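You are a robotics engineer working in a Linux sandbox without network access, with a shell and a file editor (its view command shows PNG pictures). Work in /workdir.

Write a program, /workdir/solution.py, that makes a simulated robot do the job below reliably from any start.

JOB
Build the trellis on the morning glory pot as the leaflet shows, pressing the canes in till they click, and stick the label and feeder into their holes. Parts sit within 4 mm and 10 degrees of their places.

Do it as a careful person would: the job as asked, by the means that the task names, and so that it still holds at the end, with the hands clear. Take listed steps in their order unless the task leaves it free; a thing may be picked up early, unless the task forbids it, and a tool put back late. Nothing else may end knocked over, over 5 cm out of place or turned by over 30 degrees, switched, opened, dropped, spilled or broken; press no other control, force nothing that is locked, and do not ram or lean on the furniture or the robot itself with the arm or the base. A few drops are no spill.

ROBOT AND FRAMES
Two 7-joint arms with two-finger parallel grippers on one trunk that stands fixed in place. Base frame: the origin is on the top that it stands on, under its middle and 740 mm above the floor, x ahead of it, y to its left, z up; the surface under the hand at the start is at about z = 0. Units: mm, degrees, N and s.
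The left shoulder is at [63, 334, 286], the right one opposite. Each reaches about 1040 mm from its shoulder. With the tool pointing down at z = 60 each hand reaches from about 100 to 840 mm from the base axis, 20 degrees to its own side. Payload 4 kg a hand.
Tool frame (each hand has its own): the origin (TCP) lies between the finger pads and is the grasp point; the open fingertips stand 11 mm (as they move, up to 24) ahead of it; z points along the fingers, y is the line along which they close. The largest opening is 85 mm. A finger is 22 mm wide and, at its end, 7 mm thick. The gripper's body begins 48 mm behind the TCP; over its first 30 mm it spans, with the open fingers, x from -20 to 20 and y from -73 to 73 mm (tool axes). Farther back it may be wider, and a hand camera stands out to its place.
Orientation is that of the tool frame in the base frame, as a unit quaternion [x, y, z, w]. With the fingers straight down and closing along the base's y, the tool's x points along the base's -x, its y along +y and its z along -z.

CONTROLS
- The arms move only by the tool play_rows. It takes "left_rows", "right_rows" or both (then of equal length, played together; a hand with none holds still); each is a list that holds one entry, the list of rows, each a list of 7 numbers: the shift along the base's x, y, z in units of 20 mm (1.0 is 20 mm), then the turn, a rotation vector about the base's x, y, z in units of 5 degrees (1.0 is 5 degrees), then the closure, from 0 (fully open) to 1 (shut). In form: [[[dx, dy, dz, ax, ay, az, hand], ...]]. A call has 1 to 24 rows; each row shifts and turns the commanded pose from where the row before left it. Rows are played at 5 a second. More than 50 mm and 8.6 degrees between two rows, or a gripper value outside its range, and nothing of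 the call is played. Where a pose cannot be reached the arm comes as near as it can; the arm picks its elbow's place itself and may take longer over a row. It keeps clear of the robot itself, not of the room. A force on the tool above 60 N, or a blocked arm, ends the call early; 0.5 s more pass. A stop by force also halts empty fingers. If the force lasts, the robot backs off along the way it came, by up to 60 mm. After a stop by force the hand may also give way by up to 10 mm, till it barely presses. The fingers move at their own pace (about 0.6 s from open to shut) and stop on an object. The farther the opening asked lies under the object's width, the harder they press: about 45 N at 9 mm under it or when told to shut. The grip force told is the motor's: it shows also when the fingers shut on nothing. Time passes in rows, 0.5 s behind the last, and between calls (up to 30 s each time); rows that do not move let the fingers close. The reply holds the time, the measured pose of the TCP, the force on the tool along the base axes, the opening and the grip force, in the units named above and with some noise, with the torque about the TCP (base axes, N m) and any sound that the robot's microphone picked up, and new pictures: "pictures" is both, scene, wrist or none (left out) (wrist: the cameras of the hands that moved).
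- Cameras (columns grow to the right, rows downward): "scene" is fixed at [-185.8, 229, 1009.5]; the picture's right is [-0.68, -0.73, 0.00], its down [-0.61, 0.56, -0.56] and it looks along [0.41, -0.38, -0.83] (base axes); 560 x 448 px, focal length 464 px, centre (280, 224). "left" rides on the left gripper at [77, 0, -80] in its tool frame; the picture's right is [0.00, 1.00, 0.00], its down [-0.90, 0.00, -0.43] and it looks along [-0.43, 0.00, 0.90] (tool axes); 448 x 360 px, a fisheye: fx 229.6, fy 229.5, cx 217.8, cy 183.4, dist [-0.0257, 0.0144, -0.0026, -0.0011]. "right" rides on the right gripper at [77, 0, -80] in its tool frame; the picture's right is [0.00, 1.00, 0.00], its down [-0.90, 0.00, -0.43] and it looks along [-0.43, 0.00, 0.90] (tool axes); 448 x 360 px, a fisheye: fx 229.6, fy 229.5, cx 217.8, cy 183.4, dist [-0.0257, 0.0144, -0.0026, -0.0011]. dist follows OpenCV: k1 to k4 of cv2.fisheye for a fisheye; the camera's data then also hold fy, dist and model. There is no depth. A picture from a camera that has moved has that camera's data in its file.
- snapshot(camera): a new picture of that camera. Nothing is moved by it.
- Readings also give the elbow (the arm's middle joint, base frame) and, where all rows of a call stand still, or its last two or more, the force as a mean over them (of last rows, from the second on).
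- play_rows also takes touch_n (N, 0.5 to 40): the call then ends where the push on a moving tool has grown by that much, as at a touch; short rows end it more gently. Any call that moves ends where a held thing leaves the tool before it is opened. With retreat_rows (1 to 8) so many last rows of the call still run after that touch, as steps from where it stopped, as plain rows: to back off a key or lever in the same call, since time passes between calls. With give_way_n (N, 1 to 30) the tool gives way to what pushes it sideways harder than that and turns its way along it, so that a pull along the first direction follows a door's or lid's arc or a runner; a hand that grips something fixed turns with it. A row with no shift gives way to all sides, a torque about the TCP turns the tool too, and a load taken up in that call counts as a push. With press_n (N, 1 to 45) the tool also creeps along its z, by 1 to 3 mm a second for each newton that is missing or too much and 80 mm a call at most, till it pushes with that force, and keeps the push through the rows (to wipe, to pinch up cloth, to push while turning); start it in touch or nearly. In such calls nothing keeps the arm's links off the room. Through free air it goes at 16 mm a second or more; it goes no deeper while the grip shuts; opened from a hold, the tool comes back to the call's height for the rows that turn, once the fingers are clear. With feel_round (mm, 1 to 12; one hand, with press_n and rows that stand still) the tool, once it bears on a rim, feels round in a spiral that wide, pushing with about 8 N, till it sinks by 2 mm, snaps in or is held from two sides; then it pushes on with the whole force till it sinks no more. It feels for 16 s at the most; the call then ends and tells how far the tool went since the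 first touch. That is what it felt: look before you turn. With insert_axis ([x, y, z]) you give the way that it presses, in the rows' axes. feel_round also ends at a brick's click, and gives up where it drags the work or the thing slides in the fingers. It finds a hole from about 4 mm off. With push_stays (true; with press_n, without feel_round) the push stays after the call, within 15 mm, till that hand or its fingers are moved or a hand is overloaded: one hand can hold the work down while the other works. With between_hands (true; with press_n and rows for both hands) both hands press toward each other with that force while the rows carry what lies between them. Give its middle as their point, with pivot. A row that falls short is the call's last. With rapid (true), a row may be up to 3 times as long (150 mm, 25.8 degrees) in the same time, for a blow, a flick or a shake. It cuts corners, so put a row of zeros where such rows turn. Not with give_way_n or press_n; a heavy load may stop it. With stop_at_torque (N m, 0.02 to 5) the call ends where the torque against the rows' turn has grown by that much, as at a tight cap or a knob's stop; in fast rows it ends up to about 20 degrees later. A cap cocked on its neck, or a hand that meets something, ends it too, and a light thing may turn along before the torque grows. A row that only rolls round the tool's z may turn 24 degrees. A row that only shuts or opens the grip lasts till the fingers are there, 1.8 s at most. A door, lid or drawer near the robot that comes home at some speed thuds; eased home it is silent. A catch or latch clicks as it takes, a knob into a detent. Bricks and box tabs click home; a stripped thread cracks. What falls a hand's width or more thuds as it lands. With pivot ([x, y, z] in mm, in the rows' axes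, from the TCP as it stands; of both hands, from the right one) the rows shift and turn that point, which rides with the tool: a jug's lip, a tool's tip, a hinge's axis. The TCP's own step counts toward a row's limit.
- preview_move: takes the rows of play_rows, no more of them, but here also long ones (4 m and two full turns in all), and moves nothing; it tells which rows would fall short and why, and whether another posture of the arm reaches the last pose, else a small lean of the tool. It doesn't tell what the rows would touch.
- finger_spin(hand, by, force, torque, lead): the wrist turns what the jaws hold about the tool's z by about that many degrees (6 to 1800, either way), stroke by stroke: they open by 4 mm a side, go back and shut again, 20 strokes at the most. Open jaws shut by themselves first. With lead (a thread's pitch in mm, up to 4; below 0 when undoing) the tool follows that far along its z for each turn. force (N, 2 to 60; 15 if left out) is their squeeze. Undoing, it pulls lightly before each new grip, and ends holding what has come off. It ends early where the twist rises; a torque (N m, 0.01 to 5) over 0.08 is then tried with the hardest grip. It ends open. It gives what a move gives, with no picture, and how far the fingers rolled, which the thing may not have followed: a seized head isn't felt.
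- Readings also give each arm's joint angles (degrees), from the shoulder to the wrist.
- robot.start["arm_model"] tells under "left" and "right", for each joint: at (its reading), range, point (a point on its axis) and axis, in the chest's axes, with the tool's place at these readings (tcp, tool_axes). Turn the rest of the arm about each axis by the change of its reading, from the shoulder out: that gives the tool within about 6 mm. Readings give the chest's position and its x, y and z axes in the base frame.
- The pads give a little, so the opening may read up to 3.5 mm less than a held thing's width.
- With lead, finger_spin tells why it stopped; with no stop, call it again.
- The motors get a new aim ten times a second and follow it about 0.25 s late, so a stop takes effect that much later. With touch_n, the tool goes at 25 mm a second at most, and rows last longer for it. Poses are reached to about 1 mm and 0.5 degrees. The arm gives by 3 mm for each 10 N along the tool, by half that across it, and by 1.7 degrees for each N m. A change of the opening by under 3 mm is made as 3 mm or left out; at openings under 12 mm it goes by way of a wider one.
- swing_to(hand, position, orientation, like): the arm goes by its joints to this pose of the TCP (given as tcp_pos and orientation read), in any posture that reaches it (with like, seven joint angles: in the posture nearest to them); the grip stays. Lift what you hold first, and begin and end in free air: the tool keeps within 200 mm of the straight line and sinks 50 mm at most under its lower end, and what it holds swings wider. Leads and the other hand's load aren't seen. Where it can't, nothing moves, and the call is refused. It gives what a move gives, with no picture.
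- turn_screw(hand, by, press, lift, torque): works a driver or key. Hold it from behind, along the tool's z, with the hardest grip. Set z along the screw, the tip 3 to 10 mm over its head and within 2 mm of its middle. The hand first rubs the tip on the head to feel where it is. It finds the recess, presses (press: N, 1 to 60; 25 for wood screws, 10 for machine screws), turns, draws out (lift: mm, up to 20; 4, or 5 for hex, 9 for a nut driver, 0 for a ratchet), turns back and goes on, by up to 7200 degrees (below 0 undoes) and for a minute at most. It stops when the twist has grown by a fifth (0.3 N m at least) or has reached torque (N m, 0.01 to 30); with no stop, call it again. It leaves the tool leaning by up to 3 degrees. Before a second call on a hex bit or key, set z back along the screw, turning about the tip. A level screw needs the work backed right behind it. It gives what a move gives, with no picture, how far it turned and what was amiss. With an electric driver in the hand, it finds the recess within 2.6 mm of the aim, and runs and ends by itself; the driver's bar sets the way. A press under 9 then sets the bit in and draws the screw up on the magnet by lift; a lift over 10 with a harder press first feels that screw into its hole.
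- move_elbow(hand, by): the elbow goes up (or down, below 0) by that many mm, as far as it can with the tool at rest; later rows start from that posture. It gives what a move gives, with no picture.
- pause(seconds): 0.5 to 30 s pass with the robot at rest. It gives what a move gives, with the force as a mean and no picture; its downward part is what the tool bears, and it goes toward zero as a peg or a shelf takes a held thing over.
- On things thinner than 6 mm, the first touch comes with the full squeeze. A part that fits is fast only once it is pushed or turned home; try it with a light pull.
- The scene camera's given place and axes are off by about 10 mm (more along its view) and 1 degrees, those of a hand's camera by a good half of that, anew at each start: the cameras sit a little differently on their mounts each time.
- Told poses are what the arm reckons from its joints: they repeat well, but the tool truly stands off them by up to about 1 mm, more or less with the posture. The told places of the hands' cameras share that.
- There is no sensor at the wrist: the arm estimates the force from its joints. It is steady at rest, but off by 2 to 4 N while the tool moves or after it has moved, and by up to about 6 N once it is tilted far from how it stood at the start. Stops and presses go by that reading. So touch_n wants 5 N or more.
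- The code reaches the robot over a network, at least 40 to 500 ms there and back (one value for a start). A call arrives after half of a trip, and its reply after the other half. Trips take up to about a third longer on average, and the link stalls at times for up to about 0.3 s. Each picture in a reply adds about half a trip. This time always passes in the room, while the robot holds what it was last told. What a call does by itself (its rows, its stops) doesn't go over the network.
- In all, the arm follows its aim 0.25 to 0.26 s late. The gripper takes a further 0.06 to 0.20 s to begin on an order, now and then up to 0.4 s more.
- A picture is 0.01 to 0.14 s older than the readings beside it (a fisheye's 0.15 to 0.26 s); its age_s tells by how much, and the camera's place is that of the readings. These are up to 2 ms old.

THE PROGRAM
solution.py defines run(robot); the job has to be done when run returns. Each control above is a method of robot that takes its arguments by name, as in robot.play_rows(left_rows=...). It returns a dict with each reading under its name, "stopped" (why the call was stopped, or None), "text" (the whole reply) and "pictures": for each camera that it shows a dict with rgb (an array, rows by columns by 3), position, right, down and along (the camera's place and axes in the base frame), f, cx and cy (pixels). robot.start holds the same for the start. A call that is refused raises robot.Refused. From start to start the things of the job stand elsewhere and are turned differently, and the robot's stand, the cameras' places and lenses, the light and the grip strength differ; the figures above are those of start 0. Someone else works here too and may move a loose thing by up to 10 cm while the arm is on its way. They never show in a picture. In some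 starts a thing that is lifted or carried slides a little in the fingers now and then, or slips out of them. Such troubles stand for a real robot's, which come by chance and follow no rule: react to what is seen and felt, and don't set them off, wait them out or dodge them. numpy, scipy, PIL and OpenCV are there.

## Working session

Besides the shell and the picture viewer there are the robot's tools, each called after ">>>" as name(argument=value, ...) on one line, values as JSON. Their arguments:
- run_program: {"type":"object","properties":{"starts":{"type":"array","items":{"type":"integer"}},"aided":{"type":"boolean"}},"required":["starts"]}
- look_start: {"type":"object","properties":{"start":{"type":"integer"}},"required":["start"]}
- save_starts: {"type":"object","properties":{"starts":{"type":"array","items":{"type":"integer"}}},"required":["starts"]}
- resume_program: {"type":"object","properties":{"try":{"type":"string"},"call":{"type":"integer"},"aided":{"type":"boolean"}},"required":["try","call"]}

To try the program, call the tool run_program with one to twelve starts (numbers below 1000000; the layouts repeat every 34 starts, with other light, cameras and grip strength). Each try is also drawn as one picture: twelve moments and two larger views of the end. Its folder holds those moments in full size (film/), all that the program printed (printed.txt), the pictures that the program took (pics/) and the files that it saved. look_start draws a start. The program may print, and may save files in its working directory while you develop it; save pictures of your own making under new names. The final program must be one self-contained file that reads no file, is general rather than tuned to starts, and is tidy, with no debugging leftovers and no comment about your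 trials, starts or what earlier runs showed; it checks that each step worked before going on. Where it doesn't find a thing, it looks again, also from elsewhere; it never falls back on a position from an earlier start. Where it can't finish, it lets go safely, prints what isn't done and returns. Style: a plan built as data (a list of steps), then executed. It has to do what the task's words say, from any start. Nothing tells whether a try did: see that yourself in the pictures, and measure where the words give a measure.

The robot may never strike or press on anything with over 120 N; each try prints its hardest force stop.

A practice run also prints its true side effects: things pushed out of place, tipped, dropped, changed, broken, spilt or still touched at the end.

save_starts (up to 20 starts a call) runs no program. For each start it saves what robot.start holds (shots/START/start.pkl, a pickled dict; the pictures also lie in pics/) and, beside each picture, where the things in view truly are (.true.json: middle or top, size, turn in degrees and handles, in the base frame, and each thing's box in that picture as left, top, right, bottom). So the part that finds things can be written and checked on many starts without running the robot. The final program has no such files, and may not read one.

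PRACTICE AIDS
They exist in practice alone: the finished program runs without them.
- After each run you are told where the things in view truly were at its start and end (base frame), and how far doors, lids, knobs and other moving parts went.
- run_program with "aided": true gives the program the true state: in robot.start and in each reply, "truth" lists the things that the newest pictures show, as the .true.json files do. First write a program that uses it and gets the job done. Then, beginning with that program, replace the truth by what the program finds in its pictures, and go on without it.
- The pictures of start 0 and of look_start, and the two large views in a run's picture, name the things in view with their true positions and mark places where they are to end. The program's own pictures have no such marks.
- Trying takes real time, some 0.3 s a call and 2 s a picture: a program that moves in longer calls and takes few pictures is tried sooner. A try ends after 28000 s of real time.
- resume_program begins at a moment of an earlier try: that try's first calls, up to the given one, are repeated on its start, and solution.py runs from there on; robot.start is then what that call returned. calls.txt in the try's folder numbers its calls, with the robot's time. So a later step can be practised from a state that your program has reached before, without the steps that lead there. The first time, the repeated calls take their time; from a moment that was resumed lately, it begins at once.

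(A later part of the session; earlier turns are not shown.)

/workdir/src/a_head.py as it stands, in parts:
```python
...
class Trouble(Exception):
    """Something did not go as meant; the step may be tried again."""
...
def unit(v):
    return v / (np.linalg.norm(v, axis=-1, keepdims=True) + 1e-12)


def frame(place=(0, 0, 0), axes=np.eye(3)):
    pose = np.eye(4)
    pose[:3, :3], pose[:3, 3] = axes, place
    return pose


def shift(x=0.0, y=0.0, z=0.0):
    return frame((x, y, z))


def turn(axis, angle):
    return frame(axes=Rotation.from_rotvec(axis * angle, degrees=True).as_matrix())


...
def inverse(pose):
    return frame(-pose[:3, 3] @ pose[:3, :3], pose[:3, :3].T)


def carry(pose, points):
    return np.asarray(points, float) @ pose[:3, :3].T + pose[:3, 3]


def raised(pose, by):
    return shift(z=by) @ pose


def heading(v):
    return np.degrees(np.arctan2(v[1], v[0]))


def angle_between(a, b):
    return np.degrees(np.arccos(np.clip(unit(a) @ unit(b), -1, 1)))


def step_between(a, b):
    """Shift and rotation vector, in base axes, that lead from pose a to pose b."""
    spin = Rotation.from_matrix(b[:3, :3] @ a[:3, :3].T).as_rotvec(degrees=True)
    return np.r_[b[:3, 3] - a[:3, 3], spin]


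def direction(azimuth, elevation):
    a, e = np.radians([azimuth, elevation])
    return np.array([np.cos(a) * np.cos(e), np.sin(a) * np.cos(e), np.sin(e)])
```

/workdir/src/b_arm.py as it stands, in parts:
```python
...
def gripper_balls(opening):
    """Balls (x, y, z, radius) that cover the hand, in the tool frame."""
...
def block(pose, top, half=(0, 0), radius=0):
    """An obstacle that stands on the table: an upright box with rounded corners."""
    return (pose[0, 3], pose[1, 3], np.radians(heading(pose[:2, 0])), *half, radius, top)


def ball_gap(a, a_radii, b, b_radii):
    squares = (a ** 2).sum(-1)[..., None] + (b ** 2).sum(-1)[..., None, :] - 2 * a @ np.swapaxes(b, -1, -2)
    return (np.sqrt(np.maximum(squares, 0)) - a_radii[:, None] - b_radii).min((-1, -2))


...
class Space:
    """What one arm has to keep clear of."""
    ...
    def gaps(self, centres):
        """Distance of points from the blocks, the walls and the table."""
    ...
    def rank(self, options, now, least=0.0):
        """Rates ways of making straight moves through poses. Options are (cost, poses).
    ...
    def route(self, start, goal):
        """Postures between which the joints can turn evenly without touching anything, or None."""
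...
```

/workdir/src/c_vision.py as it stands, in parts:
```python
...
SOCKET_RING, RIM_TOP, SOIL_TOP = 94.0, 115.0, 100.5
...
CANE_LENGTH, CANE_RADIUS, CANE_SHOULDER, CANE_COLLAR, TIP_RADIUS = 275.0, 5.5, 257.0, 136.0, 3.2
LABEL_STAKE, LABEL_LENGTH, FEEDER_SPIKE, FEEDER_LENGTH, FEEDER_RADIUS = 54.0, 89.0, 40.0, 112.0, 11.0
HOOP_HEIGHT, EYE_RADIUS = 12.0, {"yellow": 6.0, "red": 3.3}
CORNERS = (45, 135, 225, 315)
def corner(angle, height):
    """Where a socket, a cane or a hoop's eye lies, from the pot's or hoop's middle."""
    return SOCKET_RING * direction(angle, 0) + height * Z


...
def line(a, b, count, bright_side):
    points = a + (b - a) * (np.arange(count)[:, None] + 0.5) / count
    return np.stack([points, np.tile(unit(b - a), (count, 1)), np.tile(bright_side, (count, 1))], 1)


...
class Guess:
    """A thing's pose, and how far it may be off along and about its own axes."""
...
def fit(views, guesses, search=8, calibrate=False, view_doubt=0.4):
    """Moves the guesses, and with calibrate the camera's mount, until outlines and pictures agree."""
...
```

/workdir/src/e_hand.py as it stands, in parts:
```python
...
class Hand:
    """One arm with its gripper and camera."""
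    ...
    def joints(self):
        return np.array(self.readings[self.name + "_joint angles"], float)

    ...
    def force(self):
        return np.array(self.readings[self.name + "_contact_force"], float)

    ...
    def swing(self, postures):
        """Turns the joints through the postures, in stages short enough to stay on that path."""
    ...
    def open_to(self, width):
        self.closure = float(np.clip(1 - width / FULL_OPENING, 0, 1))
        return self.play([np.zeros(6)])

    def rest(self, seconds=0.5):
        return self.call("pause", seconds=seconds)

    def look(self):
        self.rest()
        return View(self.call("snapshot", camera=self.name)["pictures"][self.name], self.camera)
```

```bash
cd /workdir/src; cat > f_cell.py <<'E'
# ---------------------------------------------------------------- the work place

CAMERA_IN_TOOL = frame((77, 0, -80), Rotation.from_matrix(
    np.column_stack([Y, (-0.9026, 0, -0.4306), (-0.4306, 0, 0.9026)])).as_matrix())
CANES = ("cane 1", "cane 2", "cane 3", "cane 4")


def kind_of(name):
    return name.split()[0]


def viewpoint(target, distance, azimuth, elevation, upside_down):
    """The tool pose from which the camera sees the target a little above its fingers."""
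    sight = -direction(azimuth, elevation)
    right = direction(azimuth + (90 if upside_down else -90), 0)
    camera = frame(target - distance * sight, np.column_stack([right, np.cross(sight, right), sight]))
    return camera @ turn(X, -9) @ inverse(CAMERA_IN_TOOL)


def body_balls(kind):
    """Balls (x, y, z, radius) that cover a part, in its own frame."""
    if kind in EYE_RADIUS:
        return np.array([(*corner(a, 6), 13) for a in range(0, 360, 15)])
    if kind == "label":
        return np.array([(0, 0, z, 8) for z in (6, 20, 34, 48)] + [(0, y, 72, 18) for y in (-12, 12)], float)
    if kind == "feeder":
        return np.array([(0, 0, z, 6) for z in (5, 17, 29)] + [(0, 0, z, 13) for z in (50, 67, 84, 101)], float)
    return np.array([(0, 0, z, 9) for z in np.linspace(7, CANE_LENGTH - 7, 16)])


def blocks_of(kind, pose):
    """Upright obstacles that cover a thing."""
    if kind == "pot":
        return ([block(pose, RIM_TOP, radius=85), block(pose @ shift(19), 185, radius=40),
                 block(pose @ shift(30), 212, radius=27)]
                + [block(pose @ frame(corner(a, 0)), RIM_TOP, radius=11) for a in CORNERS])
    if kind == "leaflet":
        return [block(pose @ shift(near / 2), top, ((200 - near) / 2, 215))
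                for near, top in ((0, 30), (15, 70), (35, 130), (65, 200), (100, 275))]
    if kind in EYE_RADIUS:
        return [block(pose, carry(pose, body_balls(kind)[:, :3])[:, 2].max() + 6, radius=104)]
    if kind == "label" and pose[2, 2] > 0.9:
        return [block(pose, pose[2, 3] + LABEL_LENGTH, (0, 24), 2), block(pose, min(pose[2, 3] + 30, 36), (22, 28))]
    length, radius = {"cane": (CANE_LENGTH, 6), "feeder": (FEEDER_LENGTH, 12), "label": (LABEL_LENGTH, 25)}[kind]
    foot, head = carry(pose, [0 * Z, length * Z])
    top = max(foot[2], head[2]) + min(radius, 12) * np.hypot(*pose[:2, 2])
    return [block(frame((foot + head) / 2) @ turn(Z, heading(head - foot)), top,
                  (np.hypot(*(head - foot)[:2]) / 2, 0), radius)]


class Cell:
    """Both hands and what is known of the things round them."""

    def __init__(self, robot):
        readings = {key: value for key, value in robot.start.items() if key != "pictures"}
        self.robot, self.things, self.walls = robot, {}, (np.inf, -np.inf)
        self.hands = [Hand(robot, name, readings) for name in ("left", "right")]
        self.parked = {}

    def other(self, hand):
        return self.hands[hand is self.hands[0]]

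    def hand_balls(self, hand, opening=None):
        balls = gripper_balls(hand.width if opening is None else opening)
        if hand.load is None or opening is not None:
            return balls
        load = body_balls(kind_of(hand.load))
        return np.vstack([balls, np.column_stack([carry(inverse(hand.grasp), load[:, :3]), load[:, 3]])])

    def space(self, hand, opening=None, ignore=(), alone=False):
        """What the hand must avoid: as it is with its load, or else empty at the given opening."""
        held = [h.load for h in self.hands]
        blocks = [block(np.eye(4), 1200, radius=45), block(np.eye(4), 80, (90, 30), 5)]
        for name, pose in self.things.items():
            if name not in ignore and name not in held:
                blocks += blocks_of(kind_of(name), pose)
        other = self.other(hand)
        blocks.append(block(frame(other.arm.shoulder), 350, radius=70))
        centres, radii = other.arm.balls(other.joints[None], self.hand_balls(other))
        return Space(hand.arm, self.hand_balls(hand, opening), blocks, self.walls,
                     None if alone else (centres[0], radii))

    def travel(self, hand, ranked, ignore=()):
        """Swings to the first posture of the best ranked way that it finds a path to."""
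        space = self.space(hand, ignore=ignore)
        for _, which, posture in ranked[:3] + ranked[3::max(1, len(ranked) // 4)]:
            path = space.route(hand.joints, posture)
            if path is not None:
                self.parked[hand.name] = False
                if np.abs(posture - hand.joints).max() > 0.5:
                    hand.swing(path)
                return which
        raise Trouble(f"the {hand.name} hand has no free way")

    def park(self, hand):
        """Takes the hand up and to its own side, away from the work."""
        if self.parked.get(hand.name):
            return
        side = np.sign(hand.arm.shoulder[1])
        options = [(0.25 * abs(azimuth - 60), [frame(hand.arm.shoulder * [1, 1, 0] + 330 * direction(side * azimuth, 0) + 480 * Z)
                                               @ turn(Z, yaw) @ turn(Y, 180)])
                   for azimuth in range(-15, 76, 15) for yaw in range(0, 360, 45)]
        self.travel(hand, self.space(hand).rank(options, hand.joints, 20))
        self.parked[hand.name] = True

    def view_options(self, hand, target, distances, elevations, must_see=(), ignore=(), prefer=None):
        """Viewpoints with a free line of sight; the first distance and elevation are liked best."""
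        space, options = self.space(hand, ignore=ignore), []
        steps = np.r_[np.arange(14.0, 60, 5), np.arange(60.0, 300, 15)][:, None, None]
        for distance, elevation, azimuth in itertools.product(distances, elevations, range(0, 360, 15)):
            eye = target + distance * direction(azimuth, elevation)
            cost = 0.1 * abs(distance - distances[0]) + 0.4 * abs(elevation - elevations[0])
            cost += prefer(direction(azimuth, elevation)) if prefer else 0
            if len(must_see):
                rays = (must_see + np.minimum(steps, distance) * unit(eye - must_see)).transpose(1, 0, 2)
                gap = np.minimum(space.gaps(rays).min(1), ball_gap(rays, np.zeros(len(steps)), *space.other_arm))
                cost += np.where(gap < 1, np.r_[500, np.full(len(gap) - 1, 25)], 0).sum()
            if cost < 300:
                options += [(cost + 3 * flip, [viewpoint(target, distance, azimuth, elevation, flip)]) for flip in (0, 1)]
        return options

    def look_at(self, hand, target, distances, elevations, **wishes):
        options = self.view_options(hand, target, distances, elevations, **wishes)
        self.travel(hand, self.space(hand).rank(options, hand.joints, 18) if options else [])
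        return hand.look()

    def look_round(self, hand, target, distances, elevations, count, apart=60, **wishes):
        """Pictures of the target from directions that differ."""
        views = []

        def sameness(way):
            return sum(1.5 * max(0, apart - angle_between(way, view.pose[:3, 3] - target)) for view in views)

        for _ in range(count):
            views.append(self.look_at(hand, target, distances, elevations, prefer=sameness, **wishes))
        return views


E
cd ../dev; cat > logwrap.py <<'E'
import pickle, time
np.set_printoptions(precision=2,suppress=True,linewidth=220)
class Logged:
    def __init__(s,r): s.r=r; s.start=r.start; s.Refused=r.Refused; s.n=0; s.log=[]; s.truth=r.start.get('truth'); s.verbose=True
    def __getattr__(s,name):
        def f(**kw):
            try: r=getattr(s.r,name)(**kw)
            except s.r.Refused as e:
                print('   REFUSED',name,str(e)[:300]); raise
            s.n+=1
            if r.get('truth'): s.truth=r['truth']
            if name=='snapshot':
                s.log.append((s.n,kw['camera'],r['pictures'][kw['camera']],r.get('truth'))); return r
            h=kw.get('hand') or ('left' if 'left_rows' in kw else 'right' if 'right_rows' in kw else None)
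            ex=[l for l in r['text'].split('\n') if l and not l.startswith(('left_','right_','chest','time','hardest','stops so','pictures')) and 'allow a turn' not in l]
            if h and (s.verbose or ex):
                o={k:v for k,v in kw.items() if k not in('hand','left_rows','right_rows','position','orientation','like')}
                d=' dq %.1f'%np.abs(np.array(kw['like'])-r[h+'_joint angles']).max() if 'like' in kw else ''
                print(f"   #{s.n} t{r['time']} {name[:5]} {h[0]} {o or ''} p{r[h+'_tcp_pos']} F{r[h+'_contact_force']} w{r[h+'_grip_width']}/{r[h+'_finger_force']}{d}",ex or '')
            elif ex: print('   #',s.n,name,ex)
            return r
        return f
    def save(s): pickle.dump(s.log,open('log.pkl','wb'))
def lying(c,yaw):
    return shift(*c)@turn(Z,yaw)@frame(axes=np.column_stack([Z,-X,-Y]))@shift(z=-137.5)
def from_truth(cell,st):
    import json
    T=st; t=lambda n:[a for a in T if a['name']==n]; th=cell.things
    a=t('morning glory pot')[0]; th['pot']=shift(*a['centre'][:2])@turn(Z,a['yaw']+90); cell.walls=(a['centre'][0]+340,a['centre'][1]-560)
    for n in('yellow','red'): a=t(n+' hoop')[0]; th[n]=shift(*a['centre'][:2])@turn(Z,a['yaw'])
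    a=t('plant label')[0]; th['label']=shift(*a['centre'][:2],6)@turn(Z,a['yaw']+90)
    a=t('plant feeder')[0]; th['feeder']=shift(*a['centre'][:2],6)@turn(Z,a['yaw']+90)
    a=t('trellis leaflet')[0]; th['leaflet']=shift(*a['centre'][:2])@turn(Z,a['yaw']+90)
    C=sorted(t('green cane'),key=lambda a:a['centre'][0])
    for n,a in zip(CANES,C): th[n]=lying(a['centre'],C[1]['yaw'])
def six(p): return step_between(np.eye(4),p)
E
cat > e3.py <<'E'
def run(robot):
    robot=Logged(robot); cell=Cell(robot); from_truth(cell,robot.start['truth']); L,R=cell.hands; th=cell.things
    try:
        for h in (R,L):
            cell.park(cell.other(h))
            V=cell.look_round(h,carry(th['pot'],110*Z),(220,260,310),(60,75,45,35),4,apart=50)
            g,=fit(V,[Guess('pot',th['pot'],(20,20,.3,0,0,10))],14,True); th['pot']=g.pose
            print('CAL',h.name,six(h.camera.mount),six(g.pose),g.support)
        h=L; o=R
        for name,sock in (('cane 4',315),('cane 3',45)):
            G=[turn(Z,0)@shift(z=198)@turn(Y,-90-b)@turn(Z,f)@shift(z=-17) for b in (0,) for f in (0,180)]
            pick=[(0,[raised(th[name]@g,110),th[name]@g,raised(th[name]@g,130)]) for g in G]
            h.open_to(28)
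            k=cell.travel(h,cell.space(h,28,CANES).rank(pick,h.joints)); grasp=G[k]
            v=h.look(); g,=fit([v],[Guess('cane',th[name],(.3,10,10,3,.1,0))]); th[name]=g.pose; print('CANE',six(g.pose),g.support,g.spread)
            h.line(raised(g.pose@grasp,20)); h.line(g.pose@grasp,8); h.rest(); 
            h.open_to(0); h.load=name; h.grasp=inverse(g.pose)@h.pose
            h.line(raised(h.aim,130)); h.look()
            seat=th['pot']@frame(corner(sock,RIM_TOP))
            opts=[(0,[raised(p,50),p,raised(p,-35),raised(p,-35)@shift(z=-70)]) for p in (seat@turn(Z,a)@h.grasp for a in range(0,360,10))]
            k=cell.travel(h,cell.space(h,28).rank(opts,h.joints)); h.line(raised(opts[k][1][1],8))
            tgt=seat[:3,3]+25*Z
            V=cell.look_round(o,tgt,(170,210,260),(30,45,20),2,apart=60,must_see=np.array([seat[:3,3]+6*Z,tgt+30*Z]))
            V.append(h.look())
            exp=h.pose@inverse(h.grasp)
            for vs in (V[:1],V[1:2],V[:2]):
                p,c=fit(vs,[Guess('pot',th['pot'],(10,10,1,0,0,5)),Guess('cane',exp,(10,3,10,1,5,0))])
                print('HOVER',six(p.pose),p.support,'cane',c.pose[:3,3],c.pose[:3,2],c.support,'exp',exp[:3,3],exp[:3,2],'rel',c.pose[:3,3]-carry(p.pose,corner(sock,RIM_TOP)))
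            want=frame(carry(p.pose,corner(sock,RIM_TOP))+4*Z,Rotation.align_vectors([Z],[c.pose[:3,2]])[0].as_matrix()@c.pose[:3,:3])
            h.line(want@inverse(c.pose)@h.pose,10)
            o.look()
            for i in range(14):
                r=h.line(raised(h.aim,-3.5),2); h.rest(); print('      Fmean',h.force,h.pose[:3,3],h.readings[h.name+'_wrist_torque'])
                if i%4==3: o.look()
                if h.force[2]>40: break
            o.look()
            h.line(raised(h.aim,4)); h.open_to(28); h.load=None
            th[name]=frame(carry(p.pose,corner(sock,80)))
            h.line(h.aim@shift(z=-70))
            v=o.look(); p,c=fit([v],[Guess('pot',th['pot'],(10,10,1,0,0,5)),Guess('cane',th[name],(.5,.5,10,2,2,0),RIM_TOP+2)]); print('SEAT',six(p.pose),six(c.pose),c.support)
            cell.park(o)
    finally:
        robot.save()
E
cat > build.sh <<'E'
#!/bin/bash
cd /workdir; cat src/a_head.py src/b_arm.py src/c_vision.py $(ls src/d_*.py 2>/dev/null) src/e_hand.py src/f_cell.py "$@" > solution.py; python3 -m py_compile solution.py && echo built
E
chmod +x build.sh; ./build.sh dev/logwrap.py dev/e3.py
```

```text
built
```

>>> run_program(starts=[5], aided=true)

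```text
start 5: the program crashed; ended at 219 s after 132 calls; force stops 0; side effects: mg cane3 is still touched; picture: runs/006_start5/film.png
truly, at the start (base frame, mm): yellow hoop middle [314.0, -155.0, 6.0], turned 2.0 degrees; red hoop middle [603.0, -333.0, 6.0], turned -93.0 degrees; plant label middle [529.0, -92.0, 51.0], turned -107.0 degrees; plant feeder middle [510.0, -151.0, 62.0], turned -107.0 degrees; green cane middle [233.0, 323.0, 17.0], turned -173.0 degrees; green cane middle [275.0, 328.0, 17.0], turned 7.0 degrees; green cane middle [319.0, 334.0, 17.0], turned 7.0 degrees; green cane middle [362.0, 340.0, 17.0], turned 7.0 degrees; morning glory pot middle [405.0, 90.0, 106.0], turned -90.0 degrees; trellis leaflet middle [568.0, 474.0, 133.0], turned -83.0 degrees; label block middle [520.0, -120.0, 18.0], turned -107.0 degrees; cane rest middle [298.0, 329.0, 8.0], turned -83.0 degrees
truly, at the end (base frame, mm): yellow hoop middle [314.0, -155.0, 6.0], turned 2.0 degrees; red hoop middle [603.0, -333.0, 6.0], turned -93.0 degrees; plant label middle [529.0, -92.0, 51.0], turned -107.0 degrees; plant feeder middle [510.0, -151.0, 62.0], turned -107.0 degrees; green cane middle [233.0, 323.0, 17.0], turned -173.0 degrees; green cane middle [275.0, 328.0, 17.0], turned 7.0 degrees; green cane middle [461.0, 416.0, 276.0], turned 22.0 degrees; green cane middle [472.0, 23.0, 223.0], turned 53.0 degrees; trellis leaflet middle [568.0, 474.0, 133.0], turned -83.0 degrees; cane rest middle [298.0, 329.0, 8.0], turned -83.0 degrees; morning glory pot middle [405.0, 90.0, 106.0], turned -90.0 degrees
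 479.7] F[1.5, -0.5, -0.9] w85.1/0.1 dq 6.0 
   #116 t196.6 play_ l  p[405.2, -31.9, 267.6] F[2.3, 2.9, 3.3] w27.9/0.0 
   #117 t198.8 swing l  p[412.4, 160.3, 290.2] F[1.7, 0.9, 3.9] w27.9/0.1 dq 0.3 
   #118 t200.4 swing l  p[424.8, 231.7, 302.5] F[1.2, -0.8, 0.7] w27.9/0.2 dq 0.3 
   #119 t202.0 swing l  p[422.2, 289.9, 326.7] F[0.7, -1.9, 1.2] w27.9/0.1 dq 0.2 
   #120 t204.2 swing l  p[377.6, 300.1, 205.3] F[1.6, 1.2, 3.9] w27.9/0.0 dq 0.3 
   #121 t206.3 swing l  p[326.7, 273.9, 143.5] F[1.1, 1.5, 3.5] w27.9/0.0 dq 1.3 
CANE [301.87 472.78  16.76  74.63 -65.69  74.6 ] 0.9038461538461539 [0.28 0.5  0.47 0.09 0.1  0.  ]
   #124 t209.2 play_ l  p[326.7, 276.2, 53.6] F[2.4, 0.8, 2.2] w27.9/0.0 
   #125 t210.4 play_ l  p[327.1, 276.3, 33.4] F[1.4, 1.0, 5.1] w27.9/0.1 
   #127 t212.8 play_ l  p[327.1, 276.3, 33.5] F[1.4, 1.1, 5.0] w10.3/45.7 
   #128 t214.7 play_ l  p[327.5, 276.4, 164.5] F[-0.2, 1.5, 1.0] w10.3/46.4 
   #131 t219.1 swing l  p[476.6, 360.0, 292.1] F[0.4, 0.2, -0.3] w10.3/46.3 dq 1.2 
   REFUSED swing_to it found no way there; nothing moved
Traceback (most recent call last):
  File "solution.py", line 603, in call
    reply = getattr(self.robot, control)(**arguments)
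  File "solution.py", line 801, in f
    try: r=getattr(s.r,name)(**kw)
           ~~~~~~~~~~~~~~~~~^^^^^^
Refused: it found no way there; nothing moved

The above exception was the direct cause of the following exception:

Traceback (most recent call last):
  File "solution.py", line 851, in run
    k=cell.travel(h,cell.space(h,28).rank(opts,h.joints)); h.line(raised(opts[k][1][1],8))
  File "solution.py", line 747, in travel
    hand.swing(path)
    ~~~~~~~~~~^^^^^^
  File "solution.py", line 638, in swing
    reply = self.call("swing_to", hand=self.name, position=pose[:3, 3].tolist(), like=q.tolist(),
  File "solution.py", line 605, in call
    raise Trouble(f"{control} was refused: {refusal}") from refusal
<run_path>.Trouble: swing_to was refused: it found no way there; nothing moved
```

```bash
cd /workdir; ls; ls src dev runs; wc -l src/* dev/*; cat dev/build.sh; cat src/a_head.py src/b_arm.py
```

```text
__pycache__
dev
pics
runs
shots
solution.py
src
start0
v
dev:
build.sh
cal005.pkl
e1.py
e2.py
e3.py
fitlib.py
geo.py
kin.py
lib0.py
logwrap.py
m1.py
m2.py
m3.py
m4.py
m5.py
m6.py
summ.py
t_arm.py
t_fit.py

runs:
003_start5
004_start5
005_start20
005_start5
006_start5

src:
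a_head.py
b_arm.py
c_vision.py
e_hand.py
f_cell.py
   76 src/a_head.py
  239 src/b_arm.py
  253 src/c_vision.py
   88 src/e_hand.py
  138 src/f_cell.py
    2 dev/build.sh
   24 dev/cal005.pkl
   29 dev/e1.py
   53 dev/e2.py
   43 dev/e3.py
   92 dev/fitlib.py
   23 dev/geo.py
   37 dev/kin.py
   56 dev/lib0.py
   36 dev/logwrap.py
    6 dev/m1.py
   42 dev/m2.py
   21 dev/m3.py
   24 dev/m4.py
    8 dev/m5.py
   16 dev/m6.py
   13 dev/summ.py
   12 dev/t_arm.py
   20 dev/t_fit.py
 1351 total
#!/bin/bash
cd /workdir; cat src/a_head.py src/b_arm.py src/c_vision.py $(ls src/d_*.py 2>/dev/null) src/e_hand.py src/f_cell.py "$@" > solution.py; python3 -m py_compile solution.py && echo built
"""Builds the morning glory trellis: label, feeder, four canes, yellow hoop, red hoop.

Poses are 4 x 4 matrices in the base frame; lengths are in mm, angles in degrees.
"""
import itertools
from dataclasses import dataclass
from typing import Callable

import cv2
import numpy as np
from scipy.sparse.csgraph import dijkstra
from scipy.spatial.transform import Rotation

X, Y, Z = np.eye(3)


class Trouble(Exception):
    """Something did not go as meant; the step may be tried again."""


# ---------------------------------------------------------------- geometry

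def unit(v):
    return v / (np.linalg.norm(v, axis=-1, keepdims=True) + 1e-12)


def frame(place=(0, 0, 0), axes=np.eye(3)):
    pose = np.eye(4)
    pose[:3, :3], pose[:3, 3] = axes, place
    return pose


def shift(x=0.0, y=0.0, z=0.0):
    return frame((x, y, z))


def turn(axis, angle):
    return frame(axes=Rotation.from_rotvec(axis * angle, degrees=True).as_matrix())


def nudge(six):
    """The pose given by a shift and a rotation vector."""
    return frame(six[:3], cv2.Rodrigues(np.radians(six[3:6]))[0])


def inverse(pose):
    return frame(-pose[:3, 3] @ pose[:3, :3], pose[:3, :3].T)


def carry(pose, points):
    return np.asarray(points, float) @ pose[:3, :3].T + pose[:3, 3]


def raised(pose, by):
    return shift(z=by) @ pose


def heading(v):
    return np.degrees(np.arctan2(v[1], v[0]))


def angle_between(a, b):
    return np.degrees(np.arccos(np.clip(unit(a) @ unit(b), -1, 1)))


def step_between(a, b):
    """Shift and rotation vector, in base axes, that lead from pose a to pose b."""
    spin = Rotation.from_matrix(b[:3, :3] @ a[:3, :3].T).as_rotvec(degrees=True)
    return np.r_[b[:3, 3] - a[:3, 3], spin]


def direction(azimuth, elevation):
    a, e = np.radians([azimuth, elevation])
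    return np.array([np.cos(a) * np.cos(e), np.sin(a) * np.cos(e), np.sin(e)])


# ---------------------------------------------------------------- arm model and path planning

JOINT_LIMIT = np.array([160, 115, 160, 138, 160, 110, 152.0])
LEAST_ELBOW_BEND = 14
JOINT_WEIGHT = np.array([1, 1, 0.7, 0.8, 0.4, 0.5, 0.25])
SWING_MARGIN = 25


def spin_about(axis, angles):
    """Rotation matrices about one axis, for an array of angles in radians."""
    k = np.cross(np.eye(3), axis)
    return (np.eye(3) + np.sin(angles)[:, None, None] * k
            + (1 - np.cos(angles))[:, None, None] * (k @ k))


def zyz(matrices):
    """Both sets of z-y-z Euler angles of each rotation matrix."""
    m = matrices
    first = np.stack([np.arctan2(m[:, 1, 2], m[:, 0, 2]), np.arccos(np.clip(m[:, 2, 2], -1, 1)),
                      np.arctan2(m[:, 2, 1], -m[:, 2, 0])], 1)
    return first, first * [1, -1, 1] + [np.pi, 0, np.pi]


def gripper_balls(opening):
    """Balls (x, y, z, radius) that cover the hand, in the tool frame."""
    wide, ahead = opening / 85, 13 * np.sqrt(max(0, 1 - (opening / 85) ** 2))
    pad = opening / 2 + 4
    balls = [(0, 0, z, 45) for z in (-108, -145, -185, -225, -265)] + [(0, 0, -75, 27)]
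    for side in (1, -1):
        balls += [(side * 5.5, s * pad, ahead + z, 6) for s in (1, -1) for z in (5, -6, -17)]
        balls += [(0, side * (pad + 9), ahead - 38, 17),
                  (0, side * (38 + 20 * wide), -47 - 17 * wide, 16),
                  (0, side * (50 + 8 * wide), -66 - 20 * wide, 16),
                  (72, side * 20, -108, 34)]
    return np.array(balls, float)


class Arm:
    """Kinematics of one arm, worked out for many postures at once."""

    def __init__(self, model, chest):
        self.points, self.axes = carry(chest, model["point"]), unit(np.array(model["axis"]) @ chest[:3, :3].T)
        tool = Rotation.from_matrix(np.array(model["tool_axes"]).T).as_matrix()
        self.tool = chest @ frame(model["tcp"], tool)
        tools, points, axes = self.chain(-np.array([model["at"]]))
        self.tool, self.points, self.axes = tools[0], points[0], axes[0]
        up, across = self.axes[0] * np.sign(self.axes[0, 2]), self.axes[1]
        self.upright = np.column_stack([np.cross(across, up), across, up])
        self.signs = np.sign((self.axes * np.array([up, across] * 3 + [up])).sum(1))
        self.shoulder = self.points[0] + up * ((self.points[1] - self.points[0]) @ up)
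        self.lengths = np.diff(np.vstack([self.points[[1, 3, 5]], self.tool[:3, 3]]) @ up)

    def chain(self, q):
        """Tool poses, joint points and joint axes."""
        axes, origin = np.tile(np.eye(3), (len(q), 1, 1)), np.zeros((len(q), 3))
        points, joint_axes = [], []
        for point, axis, angles in zip(self.points, self.axes, np.radians(q).T):
            points.append(axes @ point + origin)
            joint_axes.append(axes @ axis)
            axes = axes @ spin_about(axis, angles)
            origin = points[-1] - axes @ point
        tools = np.tile(np.eye(4), (len(q), 1, 1))
        tools[:, :3, :3], tools[:, :3, 3] = axes, origin
        return tools @ self.tool, np.stack(points, 1), np.stack(joint_axes, 1)

    def follow(self, q, goals, rounds=2):
        """Least joint motion toward the goal poses, as the robot makes it; also what is left."""
        for _ in range(rounds + 1):
            tools, points, axes = self.chain(q)
            spin = 0.5 * np.cross(tools[:, :3, :3], goals[:, :3, :3], axis=1).sum(2)
            error = np.hstack([(goals[:, :3, 3] - tools[:, :3, 3]) / 1000, spin])
            jac = np.concatenate([np.cross(axes, tools[:, None, :3, 3] - points) / 1000, axes], 2)
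            normal = jac.transpose(0, 2, 1) @ jac + 1e-5 * np.eye(6)
            q = q + np.degrees(jac @ np.linalg.solve(normal, error[..., None]))[..., 0]
        return q, np.linalg.norm(error, axis=1) * 1000

    def postures(self, goals, swivels):
        """Postures that reach the goals: goal number, elbow swivel and joint angles of each."""
        which = np.repeat(np.arange(len(goals)), len(swivels))
        swivel = np.tile(swivels, len(goals))
        upper, fore, hand = self.lengths
        reach = goals[which, :3, 3] - hand * goals[which, :3, 2] - self.shoulder
        far, ahead = np.linalg.norm(reach, axis=1), unit(reach)
        along = np.clip((far ** 2 + upper ** 2 - fore ** 2) / (2 * far * upper), -1, 0.999)
        side = unit(np.cross(Z, ahead))
        s = np.radians(swivel)[:, None]
        out = np.cos(s) * np.cross(ahead, side) + np.sin(s) * side
        arm_z = along[:, None] * ahead + np.sqrt(1 - along ** 2)[:, None] * out
        arm_y = self.signs[3] * np.cross(out, ahead)
        arm = np.stack([np.cross(arm_y, arm_z), arm_y, arm_z], 2)
        bend = self.signs[3] * np.arccos(np.clip((far ** 2 - upper ** 2 - fore ** 2) / (2 * upper * fore), -1, 1))
        wrist = ((arm @ spin_about(Y, bend)).transpose(0, 2, 1) @ goals[which, :3, :3]
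                 @ self.tool[:3, :3].T @ self.upright)
        q = np.vstack([np.column_stack([a, bend, b]) for a in zyz(self.upright.T @ arm) for b in zyz(wrist)])
        q = (np.degrees(q) * self.signs + 180) % 360 - 180
        which, swivel = np.tile(which, 4), np.tile(swivel, 4)
        keep = self.slack(q) > -8
        q, left = self.follow(q[keep], goals[which[keep]], 4)
        good = (left < 0.5) & (self.slack(q) > 0)
        return which[keep][good], swivel[keep][good], q[good]

    @staticmethod
    def slack(q):
        """How many degrees the postures stay off the joint limits."""
        return np.minimum((JOINT_LIMIT - np.abs(q)).min(1), q[:, 3] - LEAST_ELBOW_BEND)

    def balls(self, q, hand_balls):
        """Centres and radii of balls that cover upper arm (5), elbow and forearm (9) and hand."""
        tools, points, axes = self.chain(q)
        shoulder, elbow, wrist = points[:, 1], points[:, 3], points[:, 5]
        links = ([shoulder + f * (elbow - shoulder) for f in (0.25, 0.4, 0.55, 0.7, 0.85)]
                 + [elbow + s * axes[:, 3] for s in (28, -28)]
                 + [elbow + f * (wrist - elbow) for f in (0.17, 0.33, 0.5, 0.67, 0.83)]
                 + [wrist + s * axes[:, 5] for s in (24, -24)])
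        hand = hand_balls[:, :3] @ tools[:, :3, :3].transpose(0, 2, 1) + tools[:, None, :3, 3]
        radii = np.r_[[54] * 5, [50] * 2, [48] * 5, [44] * 2, hand_balls[:, 3]]
        return np.concatenate([np.stack(links, 1), hand], 1), radii


def block(pose, top, half=(0, 0), radius=0):
    """An obstacle that stands on the table: an upright box with rounded corners."""
    return (pose[0, 3], pose[1, 3], np.radians(heading(pose[:2, 0])), *half, radius, top)


def ball_gap(a, a_radii, b, b_radii):
    squares = (a ** 2).sum(-1)[..., None] + (b ** 2).sum(-1)[..., None, :] - 2 * a @ np.swapaxes(b, -1, -2)
    return (np.sqrt(np.maximum(squares, 0)) - a_radii[:, None] - b_radii).min((-1, -2))


@dataclass
class Space:
    """What one arm has to keep clear of."""
    arm: Arm
    hand_balls: np.ndarray
    blocks: list
    walls: tuple
    other_arm: tuple = None

    def gaps(self, centres):
        """Distance of points from the blocks, the walls and the table."""
        x, y, z = np.moveaxis(centres, -1, 0)
        gap = np.minimum(np.minimum(self.walls[0] - x, y - self.walls[1]), z)
        for bx, by, yaw, half_x, half_y, radius, top in self.blocks:
            c, s = np.cos(yaw), np.sin(yaw)
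            u = np.maximum(np.abs(c * (x - bx) + s * (y - by)) - half_x, 0)
            v = np.maximum(np.abs(c * (y - by) - s * (x - bx)) - half_y, 0)
            beside, above = np.hypot(u, v) - radius, z - top
            outside = np.hypot(np.maximum(beside, 0), np.maximum(above, 0))
            gap = np.minimum(gap, outside + np.minimum(np.maximum(beside, above), 0))
        return gap

    def clearance(self, q):
        """Least distance of each posture from anything: (arm links, hand)."""
        centres, radii = self.arm.balls(q, self.hand_balls)
        gaps = self.gaps(centres) - radii
        column = self.arm.shoulder - np.outer([0, 70, 140, 210], Z)
        links = np.minimum(gaps[:, :14].min(1), ball_gap(centres[:, 9:], radii[9:], column, np.full(4, 60)))
        links = np.minimum(links, ball_gap(centres[:, 14:], radii[14:], centres[:, :9], radii[:9]) + 15)
        if self.other_arm is not None:
            links = np.minimum(links, ball_gap(centres, radii, *self.other_arm))
        return links, gaps[:, 14:].min(1)

    def rank(self, options, now, least=0.0):
        """Rates ways of making straight moves through poses. Options are (cost, poses).

        Returns (cost, option number, first posture) of all that work, the best first.
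        """
        paths = np.array([poses for _, poses in options])
        swivels = np.arange(-75, 76, 15.0)
        which, swivel, first = self.arm.postures(paths[:, 0], swivels)
        if len(paths) == 1 and np.abs(step_between(self.arm.chain(now[None])[0][0], paths[0, 0])).max() < 3:
            which, swivel, first = np.r_[which, 0], np.r_[swivel, 0], np.vstack([first, now])
        cost = (np.array([c for c, _ in options])[which] + 0.004 * swivel ** 2
                + 0.08 * np.linalg.norm((first - now) * JOINT_WEIGHT, axis=1))
        stages = [paths[:, 0]]
        for a, b in zip(paths.transpose(1, 0, 2, 3), paths.transpose(1, 0, 2, 3)[1:]):
            count = int(np.linalg.norm(b[:, :3, 3] - a[:, :3, 3], axis=1).max() // 25) + 1
            stages += [a + (b - a) * k / count for k in range(1, count + 1)]
        q, worst = first, np.zeros(len(first))
        for goals in stages:
            if not len(q):
                return []
            moved, left = self.arm.follow(q, goals[which])
            (links, hand), slack = self.clearance(moved), self.arm.slack(moved)
            worst = np.maximum(worst, 0.6 * np.maximum(60 - links, 0) + 1.5 * np.maximum(12 - hand, 0)
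                               + 0.8 * np.maximum(18 - slack, 0) + np.maximum(20 - np.abs(moved[:, 5]), 0))
            keep = ((left < 1) & (links > least + 12) & (hand > least) & (slack > 0)
                    & (np.abs(moved - q).max(1) < 15))
            which, cost, worst, first, q = which[keep], cost[keep], worst[keep], first[keep], moved[keep]
        return [(cost[i] + worst[i], which[i], first[i]) for i in np.argsort(cost + worst)]

    def route(self, start, goal):
        """Postures between which the joints can turn evenly without touching anything, or None."""
        def gap(q):
            return np.minimum(*self.clearance(q))

        ends = np.array([start, goal])
        end_gaps = np.minimum(gap(ends) - 2, SWING_MARGIN)

        def free(a, b):
            q = np.linspace(a, b, int(np.abs((b - a) * JOINT_WEIGHT).sum() / 1.5) + 2)
            off = np.abs((q[:, None] - ends) * JOINT_WEIGHT).sum(2)
            return (gap(q) >= np.minimum((end_gaps + 0.5 * off).min(1), SWING_MARGIN)).all()

        if free(start, goal):
            return [goal]
        random = np.random.default_rng(0)
        nodes, q = [ends], ends
        for _ in range(8):
            q = self.arm.follow(q, shift(z=35) @ self.arm.chain(q)[0])[0]
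            nodes.append(q)
        nodes = np.vstack(nodes)
        between = random.uniform(size=(700, 1))
        nodes = np.vstack([nodes, between * nodes[random.integers(9, size=700) * 2]
                           + (1 - between) * nodes[random.integers(9, size=700) * 2 + 1]
                           + random.normal(size=(700, 7)) * random.uniform(3, 35, (700, 1))])
        keep = (self.arm.slack(nodes) > 0) & (gap(nodes) > SWING_MARGIN + 5)
        keep[:18] = (self.arm.slack(nodes[:18]) > -5) & (gap(nodes[:18]) > end_gaps.min())
        keep[:2] = True
        nodes = nodes[keep][:220]
        length = np.linalg.norm((nodes[:, None] - nodes) * JOINT_WEIGHT, axis=2) ** 1.15 + 15
        checked = set()
        for _ in range(2500):
            before = dijkstra(length, indices=1, return_predecessors=True)[1]
            if before[0] < 0:
                break
            path = [0]
            while path[-1] != 1:
                path.append(before[path[-1]])
            for a, b in zip(path, path[1:]):
                if (a, b) not in checked and not free(nodes[a], nodes[b]):
                    length[a, b] = length[b, a] = 0
                    break
                checked.add((a, b))
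            else:
                return list(nodes[path[1:]])
        return None
```

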